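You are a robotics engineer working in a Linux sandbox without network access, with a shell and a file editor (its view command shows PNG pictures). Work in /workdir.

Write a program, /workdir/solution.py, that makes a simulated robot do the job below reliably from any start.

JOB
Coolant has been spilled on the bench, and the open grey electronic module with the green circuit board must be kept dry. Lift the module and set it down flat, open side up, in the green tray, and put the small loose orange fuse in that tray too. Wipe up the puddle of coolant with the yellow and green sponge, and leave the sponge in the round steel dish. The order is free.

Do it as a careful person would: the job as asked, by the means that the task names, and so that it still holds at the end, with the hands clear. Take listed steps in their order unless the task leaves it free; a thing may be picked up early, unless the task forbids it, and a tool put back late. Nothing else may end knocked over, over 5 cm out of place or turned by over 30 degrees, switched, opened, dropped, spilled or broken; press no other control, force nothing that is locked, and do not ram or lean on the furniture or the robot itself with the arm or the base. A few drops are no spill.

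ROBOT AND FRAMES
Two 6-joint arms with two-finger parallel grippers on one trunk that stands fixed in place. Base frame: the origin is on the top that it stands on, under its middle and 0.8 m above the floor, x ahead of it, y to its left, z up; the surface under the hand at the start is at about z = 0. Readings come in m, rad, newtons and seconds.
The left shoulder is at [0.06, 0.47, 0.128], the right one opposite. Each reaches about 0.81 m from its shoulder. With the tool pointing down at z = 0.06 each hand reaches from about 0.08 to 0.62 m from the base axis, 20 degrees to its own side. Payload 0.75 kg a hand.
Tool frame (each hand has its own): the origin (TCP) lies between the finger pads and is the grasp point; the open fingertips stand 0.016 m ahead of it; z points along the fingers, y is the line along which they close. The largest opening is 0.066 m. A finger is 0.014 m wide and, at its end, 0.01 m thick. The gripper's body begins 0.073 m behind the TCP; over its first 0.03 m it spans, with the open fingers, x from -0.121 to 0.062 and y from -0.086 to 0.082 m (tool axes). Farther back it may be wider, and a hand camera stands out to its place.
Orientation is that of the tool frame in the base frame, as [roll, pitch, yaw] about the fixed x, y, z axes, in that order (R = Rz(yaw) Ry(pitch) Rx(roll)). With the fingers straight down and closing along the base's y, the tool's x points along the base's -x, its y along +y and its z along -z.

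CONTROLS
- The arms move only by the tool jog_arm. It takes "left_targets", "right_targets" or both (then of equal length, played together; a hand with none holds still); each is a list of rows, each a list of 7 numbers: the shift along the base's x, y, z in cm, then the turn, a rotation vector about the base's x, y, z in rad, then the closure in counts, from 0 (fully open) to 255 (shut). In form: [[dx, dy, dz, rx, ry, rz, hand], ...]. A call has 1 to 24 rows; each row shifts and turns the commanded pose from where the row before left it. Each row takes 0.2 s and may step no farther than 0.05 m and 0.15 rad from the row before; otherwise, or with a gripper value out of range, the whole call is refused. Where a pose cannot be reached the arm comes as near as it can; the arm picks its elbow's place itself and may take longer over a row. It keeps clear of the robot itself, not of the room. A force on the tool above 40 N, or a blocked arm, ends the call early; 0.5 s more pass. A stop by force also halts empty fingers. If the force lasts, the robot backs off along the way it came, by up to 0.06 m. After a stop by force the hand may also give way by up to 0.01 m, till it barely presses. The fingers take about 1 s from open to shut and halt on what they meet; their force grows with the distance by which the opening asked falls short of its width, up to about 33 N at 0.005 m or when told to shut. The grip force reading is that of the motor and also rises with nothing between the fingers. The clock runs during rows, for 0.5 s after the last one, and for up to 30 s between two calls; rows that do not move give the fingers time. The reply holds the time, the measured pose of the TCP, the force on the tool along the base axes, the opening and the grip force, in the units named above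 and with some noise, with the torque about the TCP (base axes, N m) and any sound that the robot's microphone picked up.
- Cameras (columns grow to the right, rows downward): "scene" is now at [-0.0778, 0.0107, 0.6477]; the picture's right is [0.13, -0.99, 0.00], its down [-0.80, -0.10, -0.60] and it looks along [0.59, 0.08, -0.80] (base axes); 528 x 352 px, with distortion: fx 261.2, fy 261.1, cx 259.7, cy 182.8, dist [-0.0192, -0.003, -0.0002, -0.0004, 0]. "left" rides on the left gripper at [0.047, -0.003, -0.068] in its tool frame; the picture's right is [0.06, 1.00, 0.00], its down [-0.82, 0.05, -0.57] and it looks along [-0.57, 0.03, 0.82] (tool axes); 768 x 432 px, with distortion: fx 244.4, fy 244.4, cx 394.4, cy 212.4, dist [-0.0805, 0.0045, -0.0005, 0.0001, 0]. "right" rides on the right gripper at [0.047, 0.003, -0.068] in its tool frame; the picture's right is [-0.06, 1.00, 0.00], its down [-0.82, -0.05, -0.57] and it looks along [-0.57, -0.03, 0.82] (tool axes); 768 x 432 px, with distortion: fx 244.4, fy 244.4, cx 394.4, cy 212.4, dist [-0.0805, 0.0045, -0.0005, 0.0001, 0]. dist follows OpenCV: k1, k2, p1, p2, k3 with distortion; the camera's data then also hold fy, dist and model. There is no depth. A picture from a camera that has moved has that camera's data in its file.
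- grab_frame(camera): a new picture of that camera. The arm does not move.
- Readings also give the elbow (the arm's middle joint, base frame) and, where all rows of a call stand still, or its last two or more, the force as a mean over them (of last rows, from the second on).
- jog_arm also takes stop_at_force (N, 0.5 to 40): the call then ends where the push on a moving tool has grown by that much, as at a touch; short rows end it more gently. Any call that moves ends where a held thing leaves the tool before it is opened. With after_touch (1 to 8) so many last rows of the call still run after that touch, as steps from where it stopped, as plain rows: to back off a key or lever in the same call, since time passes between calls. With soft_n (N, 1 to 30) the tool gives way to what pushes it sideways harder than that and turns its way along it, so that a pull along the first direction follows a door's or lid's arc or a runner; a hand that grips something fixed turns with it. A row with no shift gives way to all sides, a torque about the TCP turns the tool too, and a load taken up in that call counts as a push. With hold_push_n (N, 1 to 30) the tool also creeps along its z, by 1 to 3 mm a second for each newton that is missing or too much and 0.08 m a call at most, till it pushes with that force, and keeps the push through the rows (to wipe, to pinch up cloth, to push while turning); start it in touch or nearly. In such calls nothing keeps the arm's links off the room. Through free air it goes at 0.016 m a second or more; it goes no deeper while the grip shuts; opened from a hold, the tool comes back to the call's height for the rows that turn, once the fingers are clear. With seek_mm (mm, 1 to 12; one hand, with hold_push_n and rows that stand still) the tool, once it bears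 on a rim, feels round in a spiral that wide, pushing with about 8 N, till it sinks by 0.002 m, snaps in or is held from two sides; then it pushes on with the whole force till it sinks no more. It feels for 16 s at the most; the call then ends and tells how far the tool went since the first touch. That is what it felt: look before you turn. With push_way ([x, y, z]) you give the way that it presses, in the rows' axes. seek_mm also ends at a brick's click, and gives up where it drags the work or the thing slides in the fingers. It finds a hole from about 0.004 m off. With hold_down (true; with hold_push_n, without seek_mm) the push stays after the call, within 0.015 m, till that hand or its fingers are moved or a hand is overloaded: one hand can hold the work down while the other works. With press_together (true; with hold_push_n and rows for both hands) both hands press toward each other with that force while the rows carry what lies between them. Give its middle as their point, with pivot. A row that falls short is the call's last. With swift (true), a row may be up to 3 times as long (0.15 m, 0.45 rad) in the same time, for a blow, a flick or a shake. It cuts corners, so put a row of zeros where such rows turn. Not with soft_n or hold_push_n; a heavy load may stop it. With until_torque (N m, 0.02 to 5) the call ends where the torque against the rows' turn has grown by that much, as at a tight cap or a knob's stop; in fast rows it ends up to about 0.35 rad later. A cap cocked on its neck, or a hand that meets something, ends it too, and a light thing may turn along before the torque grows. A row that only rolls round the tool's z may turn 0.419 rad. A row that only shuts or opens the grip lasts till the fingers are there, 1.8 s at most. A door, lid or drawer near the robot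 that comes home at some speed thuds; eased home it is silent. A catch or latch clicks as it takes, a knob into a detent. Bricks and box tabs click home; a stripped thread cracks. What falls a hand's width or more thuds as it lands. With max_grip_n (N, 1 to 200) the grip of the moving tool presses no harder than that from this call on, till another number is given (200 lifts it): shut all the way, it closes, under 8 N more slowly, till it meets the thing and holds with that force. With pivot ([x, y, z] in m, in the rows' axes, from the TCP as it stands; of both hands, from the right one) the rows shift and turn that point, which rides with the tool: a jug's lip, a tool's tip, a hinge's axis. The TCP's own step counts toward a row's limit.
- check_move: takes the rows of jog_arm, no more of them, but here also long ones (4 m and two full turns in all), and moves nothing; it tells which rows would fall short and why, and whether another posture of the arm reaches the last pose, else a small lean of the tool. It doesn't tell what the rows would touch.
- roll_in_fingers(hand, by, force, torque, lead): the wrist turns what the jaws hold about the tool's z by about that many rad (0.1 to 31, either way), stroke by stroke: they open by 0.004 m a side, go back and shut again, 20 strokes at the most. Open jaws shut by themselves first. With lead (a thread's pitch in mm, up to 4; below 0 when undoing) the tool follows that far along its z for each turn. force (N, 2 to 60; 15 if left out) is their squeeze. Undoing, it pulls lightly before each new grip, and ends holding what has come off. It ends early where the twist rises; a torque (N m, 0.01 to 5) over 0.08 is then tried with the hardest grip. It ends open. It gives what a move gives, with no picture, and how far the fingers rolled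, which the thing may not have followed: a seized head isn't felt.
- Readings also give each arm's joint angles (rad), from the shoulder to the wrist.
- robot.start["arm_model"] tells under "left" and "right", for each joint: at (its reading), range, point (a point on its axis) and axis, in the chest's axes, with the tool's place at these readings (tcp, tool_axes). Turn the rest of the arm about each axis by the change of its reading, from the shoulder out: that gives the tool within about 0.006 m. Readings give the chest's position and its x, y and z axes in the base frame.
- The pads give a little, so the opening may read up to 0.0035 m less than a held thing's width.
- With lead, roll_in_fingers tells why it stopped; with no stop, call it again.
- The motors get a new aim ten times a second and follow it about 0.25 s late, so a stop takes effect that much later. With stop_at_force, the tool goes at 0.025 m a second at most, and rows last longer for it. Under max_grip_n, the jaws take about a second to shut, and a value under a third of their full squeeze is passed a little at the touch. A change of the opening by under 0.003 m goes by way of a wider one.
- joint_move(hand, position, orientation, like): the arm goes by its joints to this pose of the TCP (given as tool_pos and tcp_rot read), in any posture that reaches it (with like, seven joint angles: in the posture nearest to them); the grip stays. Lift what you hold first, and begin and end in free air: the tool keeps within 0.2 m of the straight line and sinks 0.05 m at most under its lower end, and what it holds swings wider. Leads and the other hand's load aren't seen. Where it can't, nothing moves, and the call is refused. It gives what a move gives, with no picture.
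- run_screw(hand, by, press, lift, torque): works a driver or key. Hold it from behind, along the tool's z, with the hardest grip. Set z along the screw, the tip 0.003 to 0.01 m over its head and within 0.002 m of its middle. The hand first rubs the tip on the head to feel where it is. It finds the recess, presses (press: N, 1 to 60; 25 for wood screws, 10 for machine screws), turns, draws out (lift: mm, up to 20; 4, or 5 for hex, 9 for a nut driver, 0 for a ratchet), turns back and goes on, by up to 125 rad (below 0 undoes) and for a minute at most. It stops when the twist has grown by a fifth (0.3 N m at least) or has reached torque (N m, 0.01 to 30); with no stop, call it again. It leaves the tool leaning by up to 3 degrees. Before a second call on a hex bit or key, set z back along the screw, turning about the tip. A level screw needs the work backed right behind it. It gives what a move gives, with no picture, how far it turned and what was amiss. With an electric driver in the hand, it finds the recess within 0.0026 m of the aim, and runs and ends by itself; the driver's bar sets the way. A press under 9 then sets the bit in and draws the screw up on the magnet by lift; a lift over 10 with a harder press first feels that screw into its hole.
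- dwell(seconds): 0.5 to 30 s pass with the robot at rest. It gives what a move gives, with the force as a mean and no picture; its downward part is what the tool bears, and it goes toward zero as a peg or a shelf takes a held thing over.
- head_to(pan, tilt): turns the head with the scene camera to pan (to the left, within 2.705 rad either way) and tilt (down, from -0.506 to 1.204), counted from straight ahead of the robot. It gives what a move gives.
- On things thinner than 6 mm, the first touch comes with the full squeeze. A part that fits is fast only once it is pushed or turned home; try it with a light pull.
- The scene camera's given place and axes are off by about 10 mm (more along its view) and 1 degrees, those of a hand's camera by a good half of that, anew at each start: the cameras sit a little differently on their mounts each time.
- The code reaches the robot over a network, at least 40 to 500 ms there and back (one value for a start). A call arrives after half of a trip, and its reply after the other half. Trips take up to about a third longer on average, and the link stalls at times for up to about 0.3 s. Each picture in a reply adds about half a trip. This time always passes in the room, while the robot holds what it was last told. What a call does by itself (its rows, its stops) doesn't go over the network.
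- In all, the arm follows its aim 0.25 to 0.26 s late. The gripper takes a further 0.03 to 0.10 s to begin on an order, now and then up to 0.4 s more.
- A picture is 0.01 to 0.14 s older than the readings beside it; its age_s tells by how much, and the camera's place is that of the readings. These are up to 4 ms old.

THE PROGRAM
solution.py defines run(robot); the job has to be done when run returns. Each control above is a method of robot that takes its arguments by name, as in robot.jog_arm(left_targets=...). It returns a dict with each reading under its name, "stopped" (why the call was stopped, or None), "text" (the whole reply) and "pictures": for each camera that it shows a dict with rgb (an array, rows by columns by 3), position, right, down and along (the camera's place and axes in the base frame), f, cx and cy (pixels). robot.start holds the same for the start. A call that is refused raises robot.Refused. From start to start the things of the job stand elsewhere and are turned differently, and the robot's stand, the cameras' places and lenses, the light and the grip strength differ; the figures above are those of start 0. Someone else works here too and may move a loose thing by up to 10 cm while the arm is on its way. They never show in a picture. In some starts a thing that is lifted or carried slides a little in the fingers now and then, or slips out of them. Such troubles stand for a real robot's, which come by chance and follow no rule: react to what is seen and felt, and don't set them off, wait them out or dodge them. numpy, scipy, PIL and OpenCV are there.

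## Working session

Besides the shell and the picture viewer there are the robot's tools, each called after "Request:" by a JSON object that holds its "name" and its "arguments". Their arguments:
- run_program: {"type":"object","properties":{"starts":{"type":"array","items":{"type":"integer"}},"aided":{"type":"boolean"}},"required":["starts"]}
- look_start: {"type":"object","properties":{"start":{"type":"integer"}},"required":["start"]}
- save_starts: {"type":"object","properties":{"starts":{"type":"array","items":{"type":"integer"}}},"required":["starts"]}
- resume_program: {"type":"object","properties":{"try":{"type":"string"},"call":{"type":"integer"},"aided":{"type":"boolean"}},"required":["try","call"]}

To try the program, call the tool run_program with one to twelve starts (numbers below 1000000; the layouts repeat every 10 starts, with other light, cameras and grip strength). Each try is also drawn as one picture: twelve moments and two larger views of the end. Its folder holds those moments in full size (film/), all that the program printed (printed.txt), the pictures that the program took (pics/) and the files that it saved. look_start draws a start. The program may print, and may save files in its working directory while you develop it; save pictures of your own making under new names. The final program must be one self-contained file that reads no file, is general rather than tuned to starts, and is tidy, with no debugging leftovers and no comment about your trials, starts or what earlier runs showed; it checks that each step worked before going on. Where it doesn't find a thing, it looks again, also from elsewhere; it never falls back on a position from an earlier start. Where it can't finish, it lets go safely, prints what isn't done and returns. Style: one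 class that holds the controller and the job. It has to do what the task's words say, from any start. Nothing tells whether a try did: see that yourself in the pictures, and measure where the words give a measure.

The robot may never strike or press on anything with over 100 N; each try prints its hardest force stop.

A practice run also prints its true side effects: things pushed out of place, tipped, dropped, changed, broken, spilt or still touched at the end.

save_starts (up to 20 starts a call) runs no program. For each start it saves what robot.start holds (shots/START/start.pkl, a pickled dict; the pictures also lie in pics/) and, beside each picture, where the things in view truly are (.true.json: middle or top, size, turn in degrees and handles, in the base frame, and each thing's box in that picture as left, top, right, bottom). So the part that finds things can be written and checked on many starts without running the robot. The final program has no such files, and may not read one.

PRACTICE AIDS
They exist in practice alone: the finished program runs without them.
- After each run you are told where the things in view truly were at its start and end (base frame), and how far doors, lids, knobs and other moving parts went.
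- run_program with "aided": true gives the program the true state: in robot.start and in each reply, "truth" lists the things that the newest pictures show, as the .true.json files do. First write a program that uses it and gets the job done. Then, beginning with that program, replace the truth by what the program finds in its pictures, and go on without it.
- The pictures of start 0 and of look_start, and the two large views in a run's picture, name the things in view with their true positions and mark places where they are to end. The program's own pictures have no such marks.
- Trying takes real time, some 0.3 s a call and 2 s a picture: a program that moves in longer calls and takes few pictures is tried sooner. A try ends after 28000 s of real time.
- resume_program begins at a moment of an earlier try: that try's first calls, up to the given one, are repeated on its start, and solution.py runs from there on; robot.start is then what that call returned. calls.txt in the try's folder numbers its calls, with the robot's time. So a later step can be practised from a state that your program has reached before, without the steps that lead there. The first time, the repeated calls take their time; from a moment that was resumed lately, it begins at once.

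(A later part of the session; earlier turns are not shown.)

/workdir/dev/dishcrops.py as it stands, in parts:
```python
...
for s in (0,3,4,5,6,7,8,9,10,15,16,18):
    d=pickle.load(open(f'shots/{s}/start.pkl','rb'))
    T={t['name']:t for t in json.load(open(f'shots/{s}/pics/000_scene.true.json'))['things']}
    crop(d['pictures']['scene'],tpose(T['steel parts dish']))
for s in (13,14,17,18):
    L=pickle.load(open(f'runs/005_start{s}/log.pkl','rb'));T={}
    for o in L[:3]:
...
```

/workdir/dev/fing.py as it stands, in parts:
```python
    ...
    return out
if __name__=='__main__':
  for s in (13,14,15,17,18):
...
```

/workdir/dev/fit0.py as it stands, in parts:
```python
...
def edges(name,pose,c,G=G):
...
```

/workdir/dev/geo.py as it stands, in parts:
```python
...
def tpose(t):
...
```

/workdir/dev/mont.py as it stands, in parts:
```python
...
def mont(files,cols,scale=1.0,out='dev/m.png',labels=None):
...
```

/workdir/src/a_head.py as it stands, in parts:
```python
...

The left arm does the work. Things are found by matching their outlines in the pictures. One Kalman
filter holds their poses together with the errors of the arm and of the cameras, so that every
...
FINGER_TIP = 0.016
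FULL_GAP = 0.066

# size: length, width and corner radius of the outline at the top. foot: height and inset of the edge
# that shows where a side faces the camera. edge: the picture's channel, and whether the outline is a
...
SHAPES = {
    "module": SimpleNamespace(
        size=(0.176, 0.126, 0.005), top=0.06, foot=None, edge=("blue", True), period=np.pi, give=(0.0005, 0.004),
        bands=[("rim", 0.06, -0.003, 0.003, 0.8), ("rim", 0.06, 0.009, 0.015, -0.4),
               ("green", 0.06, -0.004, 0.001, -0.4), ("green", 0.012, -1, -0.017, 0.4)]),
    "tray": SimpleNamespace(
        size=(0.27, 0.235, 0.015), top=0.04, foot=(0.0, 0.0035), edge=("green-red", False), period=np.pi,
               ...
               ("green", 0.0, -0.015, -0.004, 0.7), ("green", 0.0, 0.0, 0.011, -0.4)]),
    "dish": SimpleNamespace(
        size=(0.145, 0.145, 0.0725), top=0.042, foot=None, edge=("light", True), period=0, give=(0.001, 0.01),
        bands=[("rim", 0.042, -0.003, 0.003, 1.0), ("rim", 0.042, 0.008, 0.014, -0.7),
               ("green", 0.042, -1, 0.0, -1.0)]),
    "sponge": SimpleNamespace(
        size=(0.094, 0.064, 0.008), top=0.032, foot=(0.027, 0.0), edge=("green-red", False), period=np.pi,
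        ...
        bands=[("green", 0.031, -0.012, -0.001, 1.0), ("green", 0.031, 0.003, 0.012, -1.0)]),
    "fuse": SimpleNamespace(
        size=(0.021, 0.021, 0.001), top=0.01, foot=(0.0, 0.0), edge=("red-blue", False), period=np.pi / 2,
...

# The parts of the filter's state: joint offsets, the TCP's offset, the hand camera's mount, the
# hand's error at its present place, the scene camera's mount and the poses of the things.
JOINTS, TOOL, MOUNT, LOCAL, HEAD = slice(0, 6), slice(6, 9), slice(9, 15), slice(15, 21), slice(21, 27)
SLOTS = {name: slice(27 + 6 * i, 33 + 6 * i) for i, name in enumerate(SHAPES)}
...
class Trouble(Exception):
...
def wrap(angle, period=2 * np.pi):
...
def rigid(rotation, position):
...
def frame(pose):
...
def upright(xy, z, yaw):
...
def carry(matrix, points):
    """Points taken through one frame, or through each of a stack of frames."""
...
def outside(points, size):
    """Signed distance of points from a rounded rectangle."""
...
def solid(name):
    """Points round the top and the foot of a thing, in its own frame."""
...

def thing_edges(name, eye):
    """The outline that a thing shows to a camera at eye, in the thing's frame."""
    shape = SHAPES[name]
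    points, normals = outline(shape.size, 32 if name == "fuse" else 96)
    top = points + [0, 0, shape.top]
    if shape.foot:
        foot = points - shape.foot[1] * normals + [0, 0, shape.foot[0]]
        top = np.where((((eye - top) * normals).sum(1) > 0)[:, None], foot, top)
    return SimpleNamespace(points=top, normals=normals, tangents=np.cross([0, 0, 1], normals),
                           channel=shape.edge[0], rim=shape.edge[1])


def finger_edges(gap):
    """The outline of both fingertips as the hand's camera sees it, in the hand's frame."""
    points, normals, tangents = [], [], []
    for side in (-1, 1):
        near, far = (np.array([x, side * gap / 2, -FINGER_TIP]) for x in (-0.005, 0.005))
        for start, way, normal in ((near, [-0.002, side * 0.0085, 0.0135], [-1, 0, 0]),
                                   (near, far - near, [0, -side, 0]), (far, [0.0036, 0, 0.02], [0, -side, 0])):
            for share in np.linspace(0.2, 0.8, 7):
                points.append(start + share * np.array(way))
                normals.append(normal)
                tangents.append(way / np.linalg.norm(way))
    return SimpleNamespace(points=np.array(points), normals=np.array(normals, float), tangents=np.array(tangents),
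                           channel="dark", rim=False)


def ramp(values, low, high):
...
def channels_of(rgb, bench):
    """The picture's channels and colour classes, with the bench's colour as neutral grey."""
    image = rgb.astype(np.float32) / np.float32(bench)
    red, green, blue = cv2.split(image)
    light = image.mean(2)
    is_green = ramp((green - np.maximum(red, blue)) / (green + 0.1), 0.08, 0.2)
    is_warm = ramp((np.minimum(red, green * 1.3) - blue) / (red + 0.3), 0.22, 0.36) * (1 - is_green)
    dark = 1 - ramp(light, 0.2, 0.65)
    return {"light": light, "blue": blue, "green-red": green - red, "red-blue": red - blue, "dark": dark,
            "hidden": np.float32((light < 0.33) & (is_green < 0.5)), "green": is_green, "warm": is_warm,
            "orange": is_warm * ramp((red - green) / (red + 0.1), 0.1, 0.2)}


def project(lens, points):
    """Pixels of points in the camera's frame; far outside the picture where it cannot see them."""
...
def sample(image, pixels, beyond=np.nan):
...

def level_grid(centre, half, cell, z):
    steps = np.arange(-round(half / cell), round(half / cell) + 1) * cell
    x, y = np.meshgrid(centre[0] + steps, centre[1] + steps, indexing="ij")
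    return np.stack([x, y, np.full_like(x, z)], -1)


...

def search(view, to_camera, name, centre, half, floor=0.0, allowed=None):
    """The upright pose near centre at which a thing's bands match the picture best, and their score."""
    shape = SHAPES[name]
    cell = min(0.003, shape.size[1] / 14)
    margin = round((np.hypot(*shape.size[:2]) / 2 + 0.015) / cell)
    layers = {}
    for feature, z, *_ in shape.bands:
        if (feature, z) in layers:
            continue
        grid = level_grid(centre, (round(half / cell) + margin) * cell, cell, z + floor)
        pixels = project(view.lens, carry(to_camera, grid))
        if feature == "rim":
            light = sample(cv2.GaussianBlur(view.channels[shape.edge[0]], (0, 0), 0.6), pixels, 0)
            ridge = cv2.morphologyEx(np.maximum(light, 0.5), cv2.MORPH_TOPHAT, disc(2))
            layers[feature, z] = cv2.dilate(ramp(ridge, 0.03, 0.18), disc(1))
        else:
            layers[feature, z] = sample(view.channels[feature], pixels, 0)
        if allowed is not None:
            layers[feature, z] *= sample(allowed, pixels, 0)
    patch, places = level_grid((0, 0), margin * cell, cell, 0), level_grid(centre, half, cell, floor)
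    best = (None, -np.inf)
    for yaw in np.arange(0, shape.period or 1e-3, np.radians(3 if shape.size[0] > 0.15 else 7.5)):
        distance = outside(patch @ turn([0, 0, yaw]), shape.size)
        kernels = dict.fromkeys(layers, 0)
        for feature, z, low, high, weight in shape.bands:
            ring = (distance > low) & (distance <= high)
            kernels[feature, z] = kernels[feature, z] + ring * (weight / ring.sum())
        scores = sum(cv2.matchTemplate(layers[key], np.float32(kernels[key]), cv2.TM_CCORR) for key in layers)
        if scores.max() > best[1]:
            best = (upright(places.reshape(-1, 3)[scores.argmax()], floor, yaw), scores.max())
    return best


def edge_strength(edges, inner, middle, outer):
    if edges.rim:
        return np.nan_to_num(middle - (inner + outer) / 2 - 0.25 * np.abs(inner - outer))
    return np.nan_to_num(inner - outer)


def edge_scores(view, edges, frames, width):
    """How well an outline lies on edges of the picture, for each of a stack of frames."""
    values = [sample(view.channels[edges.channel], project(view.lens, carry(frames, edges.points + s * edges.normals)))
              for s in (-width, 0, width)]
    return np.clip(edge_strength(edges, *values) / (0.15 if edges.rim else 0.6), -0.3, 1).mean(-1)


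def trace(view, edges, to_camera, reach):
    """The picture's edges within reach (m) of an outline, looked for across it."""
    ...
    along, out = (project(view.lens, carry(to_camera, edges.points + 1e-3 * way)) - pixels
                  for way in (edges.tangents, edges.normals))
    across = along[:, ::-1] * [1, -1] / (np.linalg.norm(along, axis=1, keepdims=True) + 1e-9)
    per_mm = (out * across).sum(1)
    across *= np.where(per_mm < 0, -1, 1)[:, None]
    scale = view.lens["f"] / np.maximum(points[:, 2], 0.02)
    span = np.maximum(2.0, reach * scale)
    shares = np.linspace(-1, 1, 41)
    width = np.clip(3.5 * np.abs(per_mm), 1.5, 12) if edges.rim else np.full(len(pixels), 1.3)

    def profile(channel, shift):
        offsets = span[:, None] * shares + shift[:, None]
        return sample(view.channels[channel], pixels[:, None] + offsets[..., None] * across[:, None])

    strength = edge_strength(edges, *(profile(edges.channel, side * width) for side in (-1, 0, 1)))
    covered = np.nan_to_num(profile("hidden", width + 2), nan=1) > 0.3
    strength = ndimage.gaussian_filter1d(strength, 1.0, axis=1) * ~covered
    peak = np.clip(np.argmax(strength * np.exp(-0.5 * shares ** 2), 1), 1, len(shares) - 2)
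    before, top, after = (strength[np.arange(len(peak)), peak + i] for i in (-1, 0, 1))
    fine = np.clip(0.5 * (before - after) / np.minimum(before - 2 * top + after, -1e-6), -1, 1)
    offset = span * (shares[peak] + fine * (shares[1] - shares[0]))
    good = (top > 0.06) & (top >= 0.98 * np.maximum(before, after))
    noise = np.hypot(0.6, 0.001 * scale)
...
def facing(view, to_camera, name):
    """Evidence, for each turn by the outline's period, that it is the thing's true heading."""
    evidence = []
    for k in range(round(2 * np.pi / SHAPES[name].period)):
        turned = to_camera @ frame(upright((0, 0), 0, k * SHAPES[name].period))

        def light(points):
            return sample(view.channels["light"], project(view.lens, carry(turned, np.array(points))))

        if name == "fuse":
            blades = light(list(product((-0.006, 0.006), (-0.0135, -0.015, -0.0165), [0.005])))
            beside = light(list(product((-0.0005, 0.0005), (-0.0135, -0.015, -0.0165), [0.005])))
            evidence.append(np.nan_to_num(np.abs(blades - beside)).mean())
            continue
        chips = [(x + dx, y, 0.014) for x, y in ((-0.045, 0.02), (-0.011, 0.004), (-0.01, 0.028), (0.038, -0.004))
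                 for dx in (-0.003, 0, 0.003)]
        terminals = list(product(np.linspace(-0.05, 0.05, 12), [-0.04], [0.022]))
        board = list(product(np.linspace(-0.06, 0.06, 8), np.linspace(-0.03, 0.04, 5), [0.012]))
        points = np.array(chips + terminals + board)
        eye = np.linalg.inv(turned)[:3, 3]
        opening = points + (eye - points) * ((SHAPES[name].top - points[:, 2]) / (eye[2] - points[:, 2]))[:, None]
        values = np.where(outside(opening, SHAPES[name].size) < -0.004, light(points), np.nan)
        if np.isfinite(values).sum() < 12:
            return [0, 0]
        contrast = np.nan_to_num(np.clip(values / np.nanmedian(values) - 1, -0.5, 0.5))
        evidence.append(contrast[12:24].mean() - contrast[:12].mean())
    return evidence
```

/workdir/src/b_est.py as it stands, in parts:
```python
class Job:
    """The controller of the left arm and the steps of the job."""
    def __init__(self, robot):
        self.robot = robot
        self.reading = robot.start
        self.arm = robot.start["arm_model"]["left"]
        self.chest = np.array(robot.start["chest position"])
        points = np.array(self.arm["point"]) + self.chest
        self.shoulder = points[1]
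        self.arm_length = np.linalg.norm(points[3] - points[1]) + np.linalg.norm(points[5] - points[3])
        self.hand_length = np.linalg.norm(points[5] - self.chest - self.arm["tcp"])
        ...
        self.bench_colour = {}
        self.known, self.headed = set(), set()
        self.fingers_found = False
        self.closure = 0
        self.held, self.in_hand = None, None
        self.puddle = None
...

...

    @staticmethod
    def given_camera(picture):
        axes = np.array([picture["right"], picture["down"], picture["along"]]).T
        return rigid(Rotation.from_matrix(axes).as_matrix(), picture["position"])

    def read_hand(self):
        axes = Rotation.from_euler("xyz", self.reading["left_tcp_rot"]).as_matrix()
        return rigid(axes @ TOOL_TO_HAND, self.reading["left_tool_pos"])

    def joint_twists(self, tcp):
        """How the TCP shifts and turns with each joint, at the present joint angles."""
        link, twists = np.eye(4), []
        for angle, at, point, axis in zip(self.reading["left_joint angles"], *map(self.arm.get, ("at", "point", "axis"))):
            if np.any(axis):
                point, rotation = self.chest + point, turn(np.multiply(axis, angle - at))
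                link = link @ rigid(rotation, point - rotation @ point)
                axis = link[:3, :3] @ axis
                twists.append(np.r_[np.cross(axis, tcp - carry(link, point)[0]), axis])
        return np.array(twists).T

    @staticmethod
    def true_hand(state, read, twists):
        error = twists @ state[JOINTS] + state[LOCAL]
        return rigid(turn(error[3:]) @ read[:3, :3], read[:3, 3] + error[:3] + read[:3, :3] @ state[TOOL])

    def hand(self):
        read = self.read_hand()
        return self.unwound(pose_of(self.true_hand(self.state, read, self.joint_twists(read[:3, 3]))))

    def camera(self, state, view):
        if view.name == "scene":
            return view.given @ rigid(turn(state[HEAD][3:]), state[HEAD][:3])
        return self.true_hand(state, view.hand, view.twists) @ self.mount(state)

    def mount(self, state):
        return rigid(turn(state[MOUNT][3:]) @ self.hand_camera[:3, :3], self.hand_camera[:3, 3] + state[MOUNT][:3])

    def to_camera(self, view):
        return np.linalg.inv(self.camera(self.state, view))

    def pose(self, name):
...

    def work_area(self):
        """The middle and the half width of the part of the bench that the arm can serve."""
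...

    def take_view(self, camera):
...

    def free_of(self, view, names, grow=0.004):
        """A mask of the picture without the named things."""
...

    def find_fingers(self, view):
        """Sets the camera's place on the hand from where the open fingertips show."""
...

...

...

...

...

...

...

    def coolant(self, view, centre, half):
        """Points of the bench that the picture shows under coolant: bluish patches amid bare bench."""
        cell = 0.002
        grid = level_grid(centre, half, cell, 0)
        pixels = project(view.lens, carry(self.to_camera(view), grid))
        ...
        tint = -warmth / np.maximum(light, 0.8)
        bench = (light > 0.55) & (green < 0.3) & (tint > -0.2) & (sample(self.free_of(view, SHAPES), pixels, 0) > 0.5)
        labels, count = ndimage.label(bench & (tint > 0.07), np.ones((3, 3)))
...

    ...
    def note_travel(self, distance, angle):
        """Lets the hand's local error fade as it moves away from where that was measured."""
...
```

View /workdir/dev/m1.png

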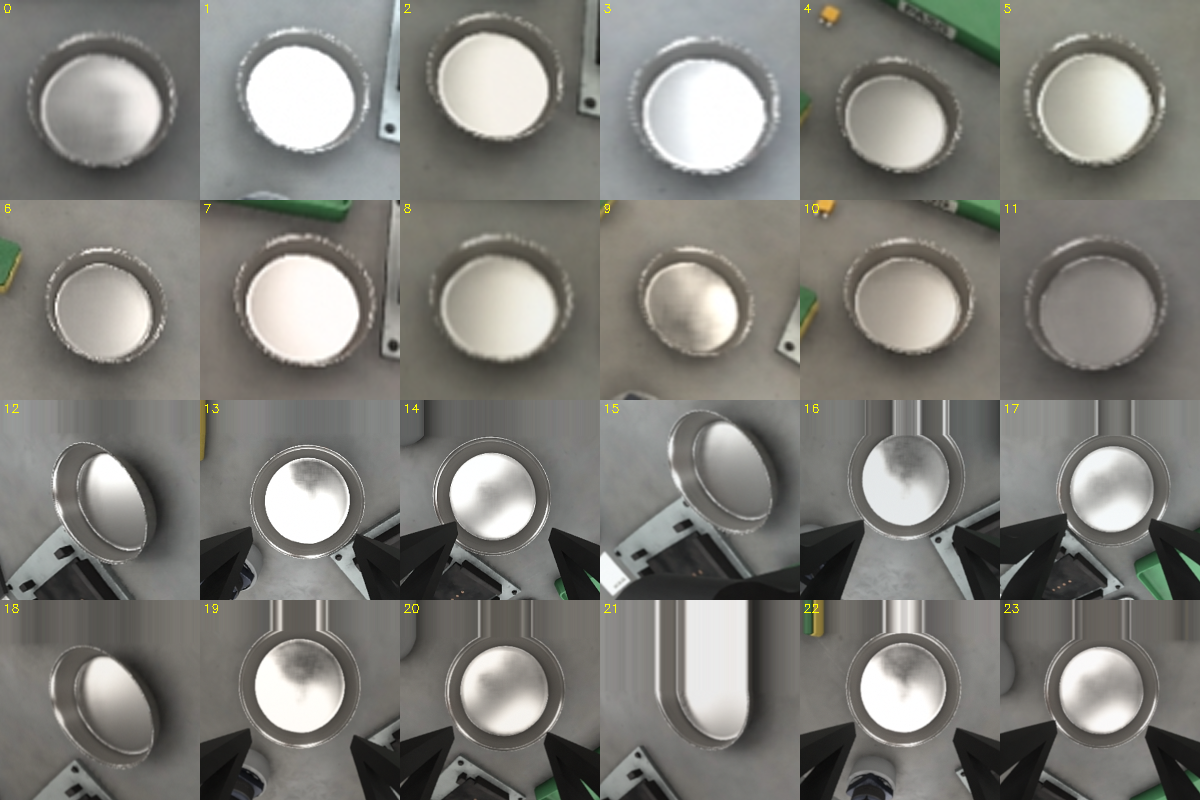

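```bash
cd /workdir; python3 - <<'E'
import re
t=open('runs/002_start10/printed.txt').read()
print(sorted(set(re.findall(r"'electronic module', 'centre': (\[.*?\]), 'size': .*?'yaw': ([-\d.]+)",t))))
E
python3 - <<'E'
import re
a=open('/workdir/src/a_head.py').read()
a=a.replace('''        bands=[("rim", 0.042, -0.003, 0.003, 1.0), ("rim", 0.042, 0.008, 0.014, -0.7),
               ("green", 0.042, -1, 0.0, -1.0)]),''','''        bands=[("rim", 0.042, -0.003, 0.003, 0.6), ("rim", 0.042, 0.008, 0.014, -0.4), ("green", 0.042, -1, 0.0, -1.0),
               ("bright", 0.002, -0.02, -0.009, 0.7), ("bright", 0.002, -0.004, 0.002, -0.7)]),''')
a=a.replace('''    return SimpleNamespace(points=top, normals=normals, tangents=np.cross([0, 0, 1], normals),
                           channel=shape.edge[0], rim=shape.edge[1])
''','''    rim = np.full(len(top), shape.edge[1])
    if name == "dish":
        floor = points - DISH_TAPER * normals + [0, 0, 0.002]
        shows = through_opening(name, eye, floor)
        top, normals = np.vstack([top, floor[shows]]), np.vstack([normals, normals[shows]])
        rim = np.r_[rim, ~shows[shows]]
    return SimpleNamespace(points=top, normals=normals, tangents=np.cross([0, 0, 1], normals),
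                           channel=shape.edge[0], rim=rim)
''')
a=a.replace('''def thing_edges(name, eye):''','''def through_opening(name, eye, points):
    """Which points inside an open vessel show to a camera at eye, all in the vessel's frame."""
    share = (SHAPES[name].top - points[:, 2]) / (eye[2] - points[:, 2])
    return outside(points + (eye - points) * share[:, None], SHAPES[name].size) < -0.004


def thing_edges(name, eye):''')
a=a.replace('''                           channel="dark", rim=False)''','''                           channel="dark", rim=np.zeros(len(points), bool))''')
a=a.replace('''FULL_GAP = 0.066
''','''FULL_GAP = 0.066
DISH_TAPER = 0.007
''')
a=a.replace('''"green": is_green, "warm": is_warm,
            "orange"''','''"green": is_green, "warm": is_warm,
            "bright": ramp(light, 0.8, 1.15), "orange"''')
a=a.replace('''def edge_strength(edges, inner, middle, outer):
    if edges.rim:
        return np.nan_to_num(middle - (inner + outer) / 2 - 0.25 * np.abs(inner - outer))
    return np.nan_to_num(inner - outer)
''','''def edge_strength(rim, inner, middle, outer):
    return np.nan_to_num(np.where(rim, middle - (inner + outer) / 2 - 0.25 * np.abs(inner - outer), inner - outer))
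''')
a=a.replace("edge_strength(edges, *values) / (0.15 if edges.rim else 0.6)","edge_strength(edges.rim, *values) / np.where(edges.rim, 0.15, 0.6)")
a=a.replace("width = np.clip(3.5 * np.abs(per_mm), 1.5, 12) if edges.rim else np.full(len(pixels), 1.3)","width = np.where(edges.rim, np.clip(3.5 * np.abs(per_mm), 1.5, 12), 1.3)")
a=a.replace("edge_strength(edges, *(profile","edge_strength(edges.rim[:, None], *(profile")
a=a.replace('''        eye = np.linalg.inv(turned)[:3, 3]
        opening = points + (eye - points) * ((SHAPES[name].top - points[:, 2]) / (eye[2] - points[:, 2]))[:, None]
        values = np.where(outside(opening, SHAPES[name].size) < -0.004, light(points), np.nan)
        if np.isfinite(values).sum() < 12:
            return [0, 0]
''','''        values = np.where(through_opening(name, np.linalg.inv(turned)[:3, 3], points), light(points), np.nan)
        if np.isfinite(values).sum() < 12:
            return [0, 0]
''')
a=a.replace('''def search(view, to_camera, name, centre, half, floor=0.0, allowed=None):
    """The upright pose near centre at which a thing's bands match the picture best, and their score."""''','''def search(view, to_camera, name, centre, half, yaw=None, allowed=None):
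    """The upright pose near centre (and yaw, if given) at which a thing's bands match best, and their score."""''')
a=a.replace("cell, z + floor)","cell, z)")
a=a.replace("level_grid(centre, half, cell, floor)","level_grid(centre, half, cell, 0)")
a=a.replace('''    for yaw in np.arange(0, shape.period or 1e-3, np.radians(3 if shape.size[0] > 0.15 else 7.5)):
''','''    step = np.radians(3 if shape.size[0] > 0.15 else 7.5)
    yaws = np.arange(0, shape.period, step) if yaw is None else yaw + np.arange(-2, 3) * step
    for yaw in yaws if shape.period else [0.0]:
''')
a=a.replace("[scores.argmax()], floor, yaw)","[scores.argmax()], 0, yaw)")
open('/workdir/src/a_head.py','w').write(a)
E
```

```text
[('[0.575, 0.363, 0.03]', '86.0')]
```

```bash
cd /workdir; python3 - <<'E'
b=open('/workdir/src/b_est.py').read()
i=b.index('    def find_fingers'); j=b.index('    def coolant')
new='''    @staticmethod
    def fit(view, prior, cover, start, used, placed, edges_at):
        """Moves the used parts of a state till an outline lies on the picture's edges.

        placed gives the outline's frame before the camera for a state, edges_at the outline for an eye.
        """
        def traced(reach):
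            matrix = placed(state)
            return trace(view, edges_at(np.linalg.inv(matrix)[:3, 3]), matrix, reach)

        def misfit(x):
            return ((project(view.lens, carry(placed(x), hits.points)) - hits.found) * hits.across).sum(1)

        state, stiffness = start.copy(), np.linalg.inv(cover)
        for reach in (0.008, 0.008, 0.005, 0.004, 0.003, 0.002, 0.002):
            hits = traced(reach)
            error = misfit(state)
            jacobian = np.array([misfit(state + step) - error for step in np.eye(len(state))[used] * 1e-5]).T / 1e-5
            weight = 0.5 / hits.noise ** 2 / (1 + (error / (0.35 * hits.span)) ** 2)
            normal, slope = stiffness.copy(), stiffness @ (state - prior)
            normal[np.ix_(used, used)] += jacobian.T @ (jacobian * weight[:, None])
            slope[used] += jacobian.T @ (weight * error)
            state -= np.linalg.solve(normal, slope)
        hits = traced(0.003)
        return SimpleNamespace(state=state, cover=np.linalg.inv(normal), share=hits.matched.mean(),
                               support=hits.matched.mean() / max((hits.visible | hits.matched).mean(), 0.3))

    def find_fingers(self, view):
        """Sets the camera's place on the hand from where the open fingertips show."""
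        edges = finger_edges(self.reading["left_finger_gap"])
        shifts = np.array(list(product(np.arange(-0.02, 0.021, 0.002), repeat=3)))
        frames = np.linalg.inv([rigid(self.hand_camera[:3, :3], self.hand_camera[:3, 3] + s) for s in shifts])
        start = self.state.copy()
        start[MOUNT][:3] = shifts[edge_scores(view, edges, frames, 0.0015).argmax()]
        fit = self.fit(view, self.state, self.cover, start, np.r_[MOUNT], lambda x: np.linalg.inv(self.mount(x)),
                       lambda eye: edges)
        if fit.share > 0.7:
            self.state, self.cover, self.fingers_found = fit.state, fit.cover, True

    def fit_thing(self, view, name, guess, spread):
        """The state, with one more pose at its end, fitted to a thing that is guessed to be there."""
        prior = np.r_[self.state, guess]
        used = np.r_[HEAD if view.name == "scene" else slice(LOCAL.stop), len(self.state):len(prior)]
        return self.fit(view, prior, block_diag(self.cover, np.diag(np.square(spread))), prior, used,
                        lambda x: np.linalg.inv(self.camera(x, view)) @ frame(x[-6:]),
                        lambda eye: thing_edges(name, eye))

    def absorb(self, name, fit):
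        """Takes a fit into the filter, and tells whether the thing has stayed where it was."""
        state, cover, stayed = fit.state, fit.cover, False
        if name in self.known:
            difference = (np.eye(len(state))[-6:] - np.eye(len(state))[SLOTS[name]])[[0, 1, 5]]
            play = [0.001, 0.001, 0.1 if name == "fuse" else 0.001 / SHAPES[name].size[0]]
            change, expected = difference @ state, difference @ cover @ difference.T + np.diag(np.square(play))
            stayed = change @ np.linalg.solve(expected, change) < 20
            if stayed:
                gain = cover @ difference.T @ np.linalg.inv(expected)
                state, cover = state - gain @ change, cover - gain @ difference @ cover
        keep = np.arange(len(self.state))
        keep[SLOTS[name]] = np.arange(len(self.state), len(state))
        self.state, self.cover = state[keep], ((cover + cover.T) / 2)[np.ix_(keep, keep)]
        self.known.add(name)
        return stayed

    def floor_under(self, name, pose):
        holder = {"module": "tray", "fuse": "tray", "sponge": "dish"}.get(name)
        if holder in self.known:
            if outside(carry(np.linalg.inv(frame(self.pose(holder))), pose[:3]), SHAPES[holder].size)[0] < 0:
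                return 0.004 if holder == "tray" else 0.002
        return 0.0

    def locate(self, view, name):
        """The best fit of a thing at rest: where it was, near there or, on stronger evidence, anywhere."""
        shape, to_camera = SHAPES[name], self.to_camera(view)
        allowed = self.free_of(view, ("module", "tray")) if name == "sponge" else None
        last = self.pose(name) if name in self.known else None
        fits = []

        def attempt(pose, support, share, handicap):
            if last is not None:
                pose[5] = last[5] + (wrap(pose[5] - last[5], shape.period) if shape.period else 0)
            guess = upright(pose, self.floor_under(name, pose), pose[5])
            fit = self.fit_thing(view, name, guess, [0.01, 0.01, *shape.give, shape.give[1], 0.1])
            fit.merit = fit.share - handicap
            fits.extend([fit] if fit.support > support and fit.share > share else [])
            return fit.support > 0.85 and fit.share > share

        def searched(centre, half, yaw, *demands):
            pose, score = search(view, to_camera, name, centre, half, yaw, allowed)
            return score > (0.3 if yaw is None else 0.15) and attempt(pose, *demands)

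        if last is None:
            searched(*self.work_area(), None, 0.65, 0.45, 0)
        elif name == "fuse":
            searched(last[:2], 0.13, None, 0.65, 0.45, 0) or searched(*self.work_area(), None, 0.65, 0.45, 0)
        elif not (attempt(last.copy(), 0.62, 0.25, 0) or searched(last[:2], 0.05, last[5], 0.65, 0.35, 0.05)):
            searched(*self.work_area(), None, 0.72, 0.5, 0.12)
        return max(fits, key=lambda fit: fit.merit, default=None)

    def shows(self, view, name):
        """The share of a known thing that lies within the picture."""
        pixels = project(view.lens, carry(self.to_camera(view) @ frame(self.pose(name)), solid(name)))
        return np.isfinite(sample(view.channels["light"], pixels)).mean()

    def look(self, camera, names=tuple(SHAPES)):
        """Takes a picture and updates the named things from it; view.seen tells which were found."""
        view = self.take_view(camera)
        view.seen = {}
        if camera == "left" and not self.fingers_found and self.reading["left_finger_gap"] > 0.05:
            self.find_fingers(view)
        for name in SHAPES:
            if name not in names or name == self.held or (name in self.known and self.shows(view, name) < 0.25):
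                continue
            fit = self.locate(view, name)
            if fit is None:
                continue
            view.seen[name] = fit.share
            stayed = self.absorb(name, fit)
            if name in self.headings:
                evidence = self.headings[name] * (1.0 if stayed else 0.1)
                evidence += facing(view, self.to_camera(view) @ frame(self.pose(name)), name)
                self.state[SLOTS[name]][5] += evidence.argmax() * SHAPES[name].period
                self.headings[name] = np.roll(evidence, -evidence.argmax())
        return view

'''
b=b[:i]+new+b[j:]
b=b.replace("        self.known, self.headed = set(), set()\n","        self.known = set()\n        self.headings = {\"module\": np.zeros(2), \"fuse\": np.zeros(4)}\n")
b=b.replace("        bench = (light > 0.55)","        bench = (light > 0.55) & (np.linalg.norm(grid, axis=-1) > 0.1)\n        bench &= (light > 0.55)").replace("bench &= (light > 0.55) & (green","bench &= (green")
open('/workdir/src/b_est.py','w').write(b)
a=open('/workdir/src/a_head.py').read()
# order: small coloured things first
i=a.index('    "module": SimpleNamespace(');j=a.index('    "tray": SimpleNamespace(');k=a.index('    "dish": SimpleNamespace(');l=a.index('    "sponge": SimpleNamespace(');m=a.index('    "fuse": SimpleNamespace(');n=a.index('}\n\n# The parts')
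a=a[:i]+a[m:n]+a[j:k]+a[i:j]+a[l:m]+a[k:l]+a[n:]
a=a.replace('''            evidence.append(np.nan_to_num(np.abs(blades - beside)).mean())
''','''            nearness = min(1.0, 0.12 / np.linalg.norm(turned[:3, 3]))
            evidence.append(np.nan_to_num(np.abs(blades - beside)).mean() * nearness ** 2)
''')
a=a.replace('''        if np.isfinite(values).sum() < 12:
            return [0, 0]
''','''        if np.isfinite(values).mean() < 0.4:
            return [0, 0]
''')
open('/workdir/src/a_head.py','w').write(a)
E
cat > dev/t_est.py <<'E'
import sys,pickle,json,time,numpy as np
sys.path.insert(0,'dev')
from geo import tpose
src=open('src/a_head.py').read()+open('src/b_est.py').read()
S={};exec(compile(src,'src','exec'),S);globals().update(S)
np.set_printoptions(precision=1,suppress=True,linewidth=170)
class Fake:
    def __init__(s,start): s.start=start
    def grab_frame(s,camera): return s.next
def terr(j,name,T):
    t=[v for k,v in T.items() if k.endswith(name)]
    if not t: return j.pose(name)[[0,1,5]]*[1000,1000,57.3]
    x,y,yaw=tpose(t[0]);o={'module':.012,'fuse':.004}.get(name,0);x-=o*np.sin(yaw);y+=o*np.cos(yaw);p=j.pose(name)
    per=2*np.pi if name in j.headings else SHAPES[name].period
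    return np.array([(p[0]-x)*1000,(p[1]-y)*1000,np.degrees(wrap(p[5]-yaw,per)) if per else 0])
def spy(j):
    j.info={}
    f=j.fit_thing
    def fit(v,n,*a):
        r=f(v,n,*a);j.info.setdefault(n,[]).append('%d/%d'%(r.support*100,r.share*100));return r
    j.fit_thing=fit
def line(j,v,T):
    return ' '.join((f"{n[0]}{' '.join(j.info[n][-1:])}{'*'*(len(j.info[n])-1)}{tuple(int(round(q)) for q in terr(j,n,T))}" if n in v.seen else f"-{n[0]}{' '.join(j.info.get(n,[]))}") for n in SHAPES).replace(', ',',')
if __name__=='__main__':
  if sys.argv[1]=='s':
    for s in range(20):
        d=pickle.load(open(f'shots/{s}/start.pkl','rb'))
        try: T={t['name']:t for t in json.load(open(f'shots/{s}/pics/000_scene.true.json'))['things']}
        except: T={}
        r=Fake(d);r.next=d;j=Job(r);spy(j);t0=time.time();v=j.look('scene');P=j.coolant(v,*j.work_area())
        print(s,line(j,v,T),[len(p) for p in P],'%.1fs'%(time.time()-t0))
  else:
    for s in sys.argv[1:]:
        L=pickle.load(open(f'runs/005_start{s}/log.pkl','rb'));T={}
        for o in L[:3]:
            for t in o['truth']: T[t['name']]=t
        r=Fake(L[0]);j=Job(r);spy(j)
        for o in L[1:]:
            a=j.hand();j.reading=o['reading'];b=j.hand();j.note_travel(np.linalg.norm(a[:3]-b[:3]),abs(a[5]-b[5]));r.next=o;c=list(o['pictures'])[0];j.info.clear()
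            v=j.look(c);P=j.coolant(v,*j.work_area())
            print(s,c[0],line(j,v,T))
        print('J',np.degrees(j.state[JOINTS]),'tool',j.state[TOOL]*1000,'mount',j.state[MOUNT][:3]*1000,np.degrees(j.state[MOUNT][3:]),'head',j.state[HEAD][:3]*1000,j.fingers_found)
E
export OMP_NUM_THREADS=1 OPENBLAS_NUM_THREADS=1; (python3 dev/t_est.py s > dev/o1.txt 2>&1 &  python3 dev/t_est.py 13 14 18 > dev/o2.txt 2>&1; wait); cat dev/o1.txt dev/o2.txt
```

```text
0 f100/100(-2,0,5) t89/75(1,1,1) m96/96(-6,0,1) s100/100(-3,-3,1) d66/66(2,-2,0) [1440] 2.5s
1 f93/93(381,292,263) t100/100(484,120,0) m92/92(496,412,100) s100/100(187,290,86) d68/68(96,144,0) [1413] 2.4s
2 f87/87(379,278,316) t100/100(541,120,81) m93/93(528,450,139) s100/100(175,339,38) d74/74(176,21,0) [1514] 3.0s
3 f100/100(16,-4,5) t100/100(16,-6,-1) m98/97(15,-6,-1) s100/100(14,-3,0) d73/73(15,-3,0) [1492] 3.1s
4 f100/100(32,18,-8) -t50/50 -m50/50 s100/100(25,15,0) d77/77(28,14,0) [1584] 2.9s
5 f100/100(-6,-5,6) t100/98(-4,-6,0) m98/96(-10,-7,-1) s100/100(-8,-6,0) d73/73(-5,-6,0) [1477] 3.0s
6 f100/100(-18,-6,19) t90/90(-16,-6,1) m95/95(-23,-7,1) s100/100(-19,-8,0) d69/69(-14,-6,0) [1395] 2.8s
7 f93/93(0,3,46) t100/100(0,2,0) m94/94(-2,3,0) s100/100(-2,2,0) d75/75(0,3,0) [1512] 2.7s
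8 f93/93(4,-10,-133) t100/100(4,-12,-1) m96/96(3,-12,-1) s100/100(4,-9,-1) d71/71(3,-8,0) [1449] 2.7s
9 f100/100(3,-10,-8) t100/100(3,-12,-1) m96/96(3,-14,-1) s100/100(3,-8,-1) d75/75(2,-8,0) [1483] 2.8s
10 f96/96(1,-4,19) t100/100(1,-5,0) m93/93(-2,-6,0) s100/100(0,-5,1) d68/68(2,-3,0) [1508] 3.0s
11 f93/93(398,279,288) t100/100(500,107,0) m93/93(513,398,100) s100/100(204,278,85) d73/73(111,133,0) [1452] 2.6s
12 f90/90(395,307,317) t100/100(560,153,82) m92/92(542,484,140) s100/100(190,364,39) d76/76(196,46,0) [1550] 2.7s
13 f100/100(1,20,6) t100/100(6,24,1) m96/95(-6,23,1) s100/100(0,13,1) d83/83(8,15,0) [1516] 2.9s
14 f100/100(14,11,19) t100/100(18,11,1) m93/93(10,12,1) s100/100(12,6,1) d78/78(19,7,0) [1514] 2.3s
15 f93/93(-8,1,46) t90/84(-5,0,0) m96/93(-10,-2,0) s100/100(-9,1,0) d70/70(-7,2,0) [1459] 1.9s
16 f96/96(5,-8,-7) t90/90(9,-7,1) m94/92(1,-8,1) s100/100(5,-10,1) -d62/62 [1467] 2.2s
17 f100/100(-5,7,19) t100/100(-4,7,0) m93/93(-7,7,1) s100/100(-8,4,0) d71/71(-4,7,0) [1540] 2.0s
18 f100/100(1,8,-7) -t53/53 m98/98(0,7,0) s100/100(-2,8,0) -d60/60 [1471] 2.2s
19 f100/100(-1,-6,5) t88/78(-2,-8,0) m95/95(0,-9,-1) s100/100(-2,-4,-1) d81/81(-2,-6,0) [1445] 2.2s
13 s f96/96(2,20,19) t100/98(7,24,1) m95/94(-6,23,1) s100/100(1,13,2) d78/78(9,15,0)
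13 l f100/100(3,15,0) t96/31(8,20,1) m95/95(-3,19,1) -s -d60/26 62/26
13 l f100/100(1,11,2) t81/45**(7,17,1) m89/53(-5,17,1) -s d76/76**(10,8,0)
13 l -f t97/44(7,17,1) m94/85(-4,17,1) -s -d
13 l -f -t m100/54*(-7,17,1) -s -d
13 l -f t97/97(5,16,2) m92/61(-7,17,1) -s38/11 -d50/15
13 l f100/100(-1,10,1) t90/30(6,16,2) m94/67(-7,17,1) s100/100(0,4,2) -d48/27
13 l f90/90(-2,10,4) t100/67(5,16,2) -m -s69/20 69/20 d79/65**(9,6,0)
13 l -f t98/72(3,18,2) m90/27(-7,16,2) -s d41/12*(10,5,0)
13 l f84/84*(-2,11,4) t96/64(4,17,2) -m45/13 45/13 11/5 -s -d
13 s f96/96(-1,11,14) t93/87(6,17,2) m78/64**(-8,16,2) s100/100(0,3,2) d77/77**(9,5,0)
13 l f100/100(-2,11,4) -t76/22 59/17 38/16 m93/63(-8,16,1) -s -d
13 l f100/100(-1,10,3) t87/71(6,18,2) -m45/13 45/13 74/33 -s d73/50*(8,6,0)
13 l f100/100(-1,10,3) -t69/20 62/18 7/3 -m s100/33(0,2,2) d79/79**(8,7,0)
13 l -f -t -m s97/45(1,2,2) d73/72**(7,5,0)
13 l f87/87(-2,11,5) t86/39(6,17,2) -m -s d71/68**(8,4,0)
13 s f90/87(-1,11,15) t40/37**(6,17,2) m94/93(-9,16,2) s100/100(0,2,2) d71/68**(9,5,0)
13 l -f t82/55**(17,10,3) -m s100/100(1,2,2) d69/68**(9,4,0)
13 l -f t98/52*(15,13,3) -m s100/100(1,2,2) -d53/53 54/54 54/54
13 l f64/34*(-1,10,1) t95/40(14,16,3) m98/86(-9,16,2) s100/100(0,1,2) d65/32**(10,5,0)
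13 l f100/100(1,10,3) t85/42(9,16,2) m93/64(-8,17,2) -s -d
J [-2.4  0.2 -0.2  1.1  2.8  0.4] tool [-4.6  0.6  0.4] mount [ 5.7 -1.9 -5.7] [-0.3  0.1  0. ] head [11.5  0.8 -3. ] True
14 s f96/96(12,10,-134) t100/100(15,11,1) m97/97(6,11,1) s100/100(11,6,1) d77/77(17,6,0)
14 l f100/100(0,8,-5) -t2/1 50/29 55/42 m94/88*(0,10,0) -s -d55/26 62/32
14 l f100/100(6,7,3) t98/72(9,10,1) m88/50(2,11,1) -s d63/63**(12,5,0)
14 l -f t100/52(9,8,1) m93/77(4,9,1) -s -d
14 l -f -t m98/70(4,9,1) -s -d
14 l -f t98/71(9,6,1) m97/67(5,9,1) -s0/0 -d8/2
14 l f96/96(6,6,-4) t83/54**(11,6,1) m91/77(6,9,1) s100/100(6,3,0) -d58/39
14 l f100/56(7,6,2) t98/66(11,6,1) -m s80/54**(7,3,1) d37/27**(13,1,0)
14 l -f t98/72(11,6,1) m100/46(7,8,1) -s -d52/26 54/27 52/26
14 l f100/100(8,6,4) t98/60(11,6,1) m90/40(7,8,1) -s -d
14 s f96/96(9,6,46) t95/87(12,6,1) m91/87(5,8,1) s100/100(8,3,1) d78/78**(13,2,0)
14 l f100/100(8,3,3) t84/33**(11,7,1) m89/52(6,7,1) -s -d
14 l f100/100(9,4,3) t97/72(10,7,1) -m52/15 39/16 24/19 -s d85/54(13,2,0)
14 l f100/100(8,4,3) t93/81(12,6,1) -m -s59/17 50/31 53/31 d6/6**(13,2,0)
14 l -f -t -m -s d71/60**(13,1,0)
14 l f84/84*(8,4,5) t92/52(13,6,1) -m -s d78/71**(14,1,0)
14 s f100/100(8,5,5) t62/53**(12,6,1) m93/93(5,7,1) s100/100(8,2,1) d66/62**(14,1,0)
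14 l f81/81*(8,5,6) -t58/31 6/2 42/20 -m s100/100(9,1,1) d73/73**(13,1,0)
14 l f87/87(8,5,2) -t55/19 31/14 28/13 -m s100/100(9,1,1) d66/66**(13,1,0)
14 l f78/78*(8,5,-3) -t55/34 55/34 55/34 m100/100(5,7,1) s100/100(9,1,1) -d53/38 52/38
14 l f100/100(9,4,-1) t74/58**(11,6,1) m94/94(5,7,1) -s -d
J [-1.9  0.   0.1  2.6 -1.9  2.4] tool [-5.4 -1.5 -0. ] mount [ 6.1 -4.4  9.9] [-0.1 -0.3  0. ] head [7.9 3.8 2.9] True
18 s f100/100(0,5,-1) -t51/51 m98/98(-1,3,-1) s100/100(0,6,0) d66/66(0,6,0)
18 l f100/100(0,3,-5) -t48/26 m30/17**(14,5,-2) -s -d59/21
18 l f100/100(7,2,-4) t89/60(20,-12,-1) m87/87*(8,3,-1) -s -d56/29 56/29 62/33
18 l -f t72/51**(6,5,0) m90/71(6,5,-1) -s -d
18 l -f -t30/10 50/15 4/3 m92/61*(5,1,0) -s -d
18 l -f t74/57**(6,2,0) m91/80(6,1,0) s98/52(6,1,0) -d50/16
18 l -f31/31 28/28 t45/13**(7,1,0) m95/63(6,1,0) s100/100(5,0,0) d13/9**(5,1,0)
18 l f75/75*(5,0,-4) t100/61(7,0,0) m86/27(6,0,0) s96/83(5,-1,1) -d41/12
18 l -f t97/69(7,0,0) m94/53(6,0,0) -s -d
18 l f71/71*(4,0,3) t96/62(6,1,0) m90/79(6,0,0) -s -d
18 s f100/100(5,0,-4) t98/92(6,-1,0) m92/90(4,-1,0) s100/100(5,0,0) d64/64**(6,1,0)
18 l f100/100(4,0,-3) -t65/19 30/17 25/16 m90/61(4,0,0) s97/42(4,-1,0) -d
18 l f100/100(4,0,-3) t96/81*(7,-12,1) m95/67(4,1,0) -s d78/42**(5,0,0)
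18 l f100/100(3,0,1) -t63/23 63/23 6/2 m89/27(4,1,0) s97/41(4,0,0) d33/33**(6,-1,0)
18 l -f -t -m -s d71/67**(5,-2,0)
18 l f81/81*(3,-1,-3) t96/57(7,0,-1) -m69/20 65/19 15/8 -s d82/73**(6,-1,0)
18 s -f100/43 100/43 t45/45**(5,0,0) -m51/51 51/51 29/29 s100/100(4,-1,0) d63/60**(4,-1,0)
18 l -f t93/29(6,0,0) -m76/22 76/22 17/5 s100/100(3,-1,0) d67/67**(3,-1,0)
18 l -f -t45/13 52/23 78/26 -m38/11 0/0 s100/100(3,0,0) d68/68**(3,-1,0)
18 l f78/78*(3,0,-1) t86/55*(18,-11,0) m94/94(3,1,0) s100/100(2,-1,1) d81/58**(2,-3,0)
18 l f96/96(3,0,-4) t28/17**(5,-3,0) m97/71(3,2,0) -s -d
J [-0.9  0.3  0.5  1.  -0.9  1.2] tool [  3.6  -6.9 -12. ] mount [-1.   6.1 17.9] [ 0.1 -0.1  0. ] head [15.2 -3.7 29.3] True
```

```bash
cd /workdir; cat > dev/t_view.py <<'E'
import sys;sys.path.insert(0,'dev')
from t_est import *
from mont import mont
def overlay(j,v,rgb,sc=1,names=SHAPES,fingers=True):
    im=cv2.resize(rgb[...,::-1],None,fx=sc,fy=sc,interpolation=cv2.INTER_CUBIC)
    def pts(P,c):
        for p in P:
            if abs(p[0])<3000: cv2.circle(im,(int((p[0]+.5)*sc*16-8),int((p[1]+.5)*sc*16-8)),14,c,-1,cv2.LINE_AA,4)
    for n in j.known.intersection(names):
        M=j.to_camera(v)@frame(j.pose(n));e=thing_edges(n,np.linalg.inv(M)[:3,3]);h=trace(v,e,M,.003);P=project(v.lens,carry(M,e.points))
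        pts(P[h.matched],(255,0,255));pts(P[~h.matched&h.visible],(0,0,255));pts(P[~h.matched&~h.visible],(255,255,0))
    if v.name=='left' and fingers:
        pts(project(v.lens,carry(np.linalg.inv(j.mount(j.state)),finger_edges(j.reading['left_finger_gap']).points)),(0,255,255))
    return im
if __name__=='__main__':
    ims=[]
    for a in sys.argv[1:]:
        s,idx=a.split(':');idx=[int(i) for i in idx.split(',')]
        L=pickle.load(open(f'runs/005_start{s}/log.pkl','rb'))
        r=Fake(L[0]);j=Job(r)
        for k,o in enumerate(L[1:max(idx)+2]):
            a=j.hand();j.reading=o['reading'];b=j.hand();j.note_travel(np.linalg.norm(a[:3]-b[:3]),abs(a[5]-b[5]));r.next=o;c=list(o['pictures'])[0]
            v=j.look(c)
            if k in idx: ims.append(overlay(j,v,o['pictures'][c]['rgb'],1 if c=='left' else 1.4))
    mont(ims,2,1,'dev/m1.png')
E
export OMP_NUM_THREADS=1 OPENBLAS_NUM_THREADS=1; python3 dev/t_view.py 18:0,1,2,12,19 13:17
```

```text
(no output)
```

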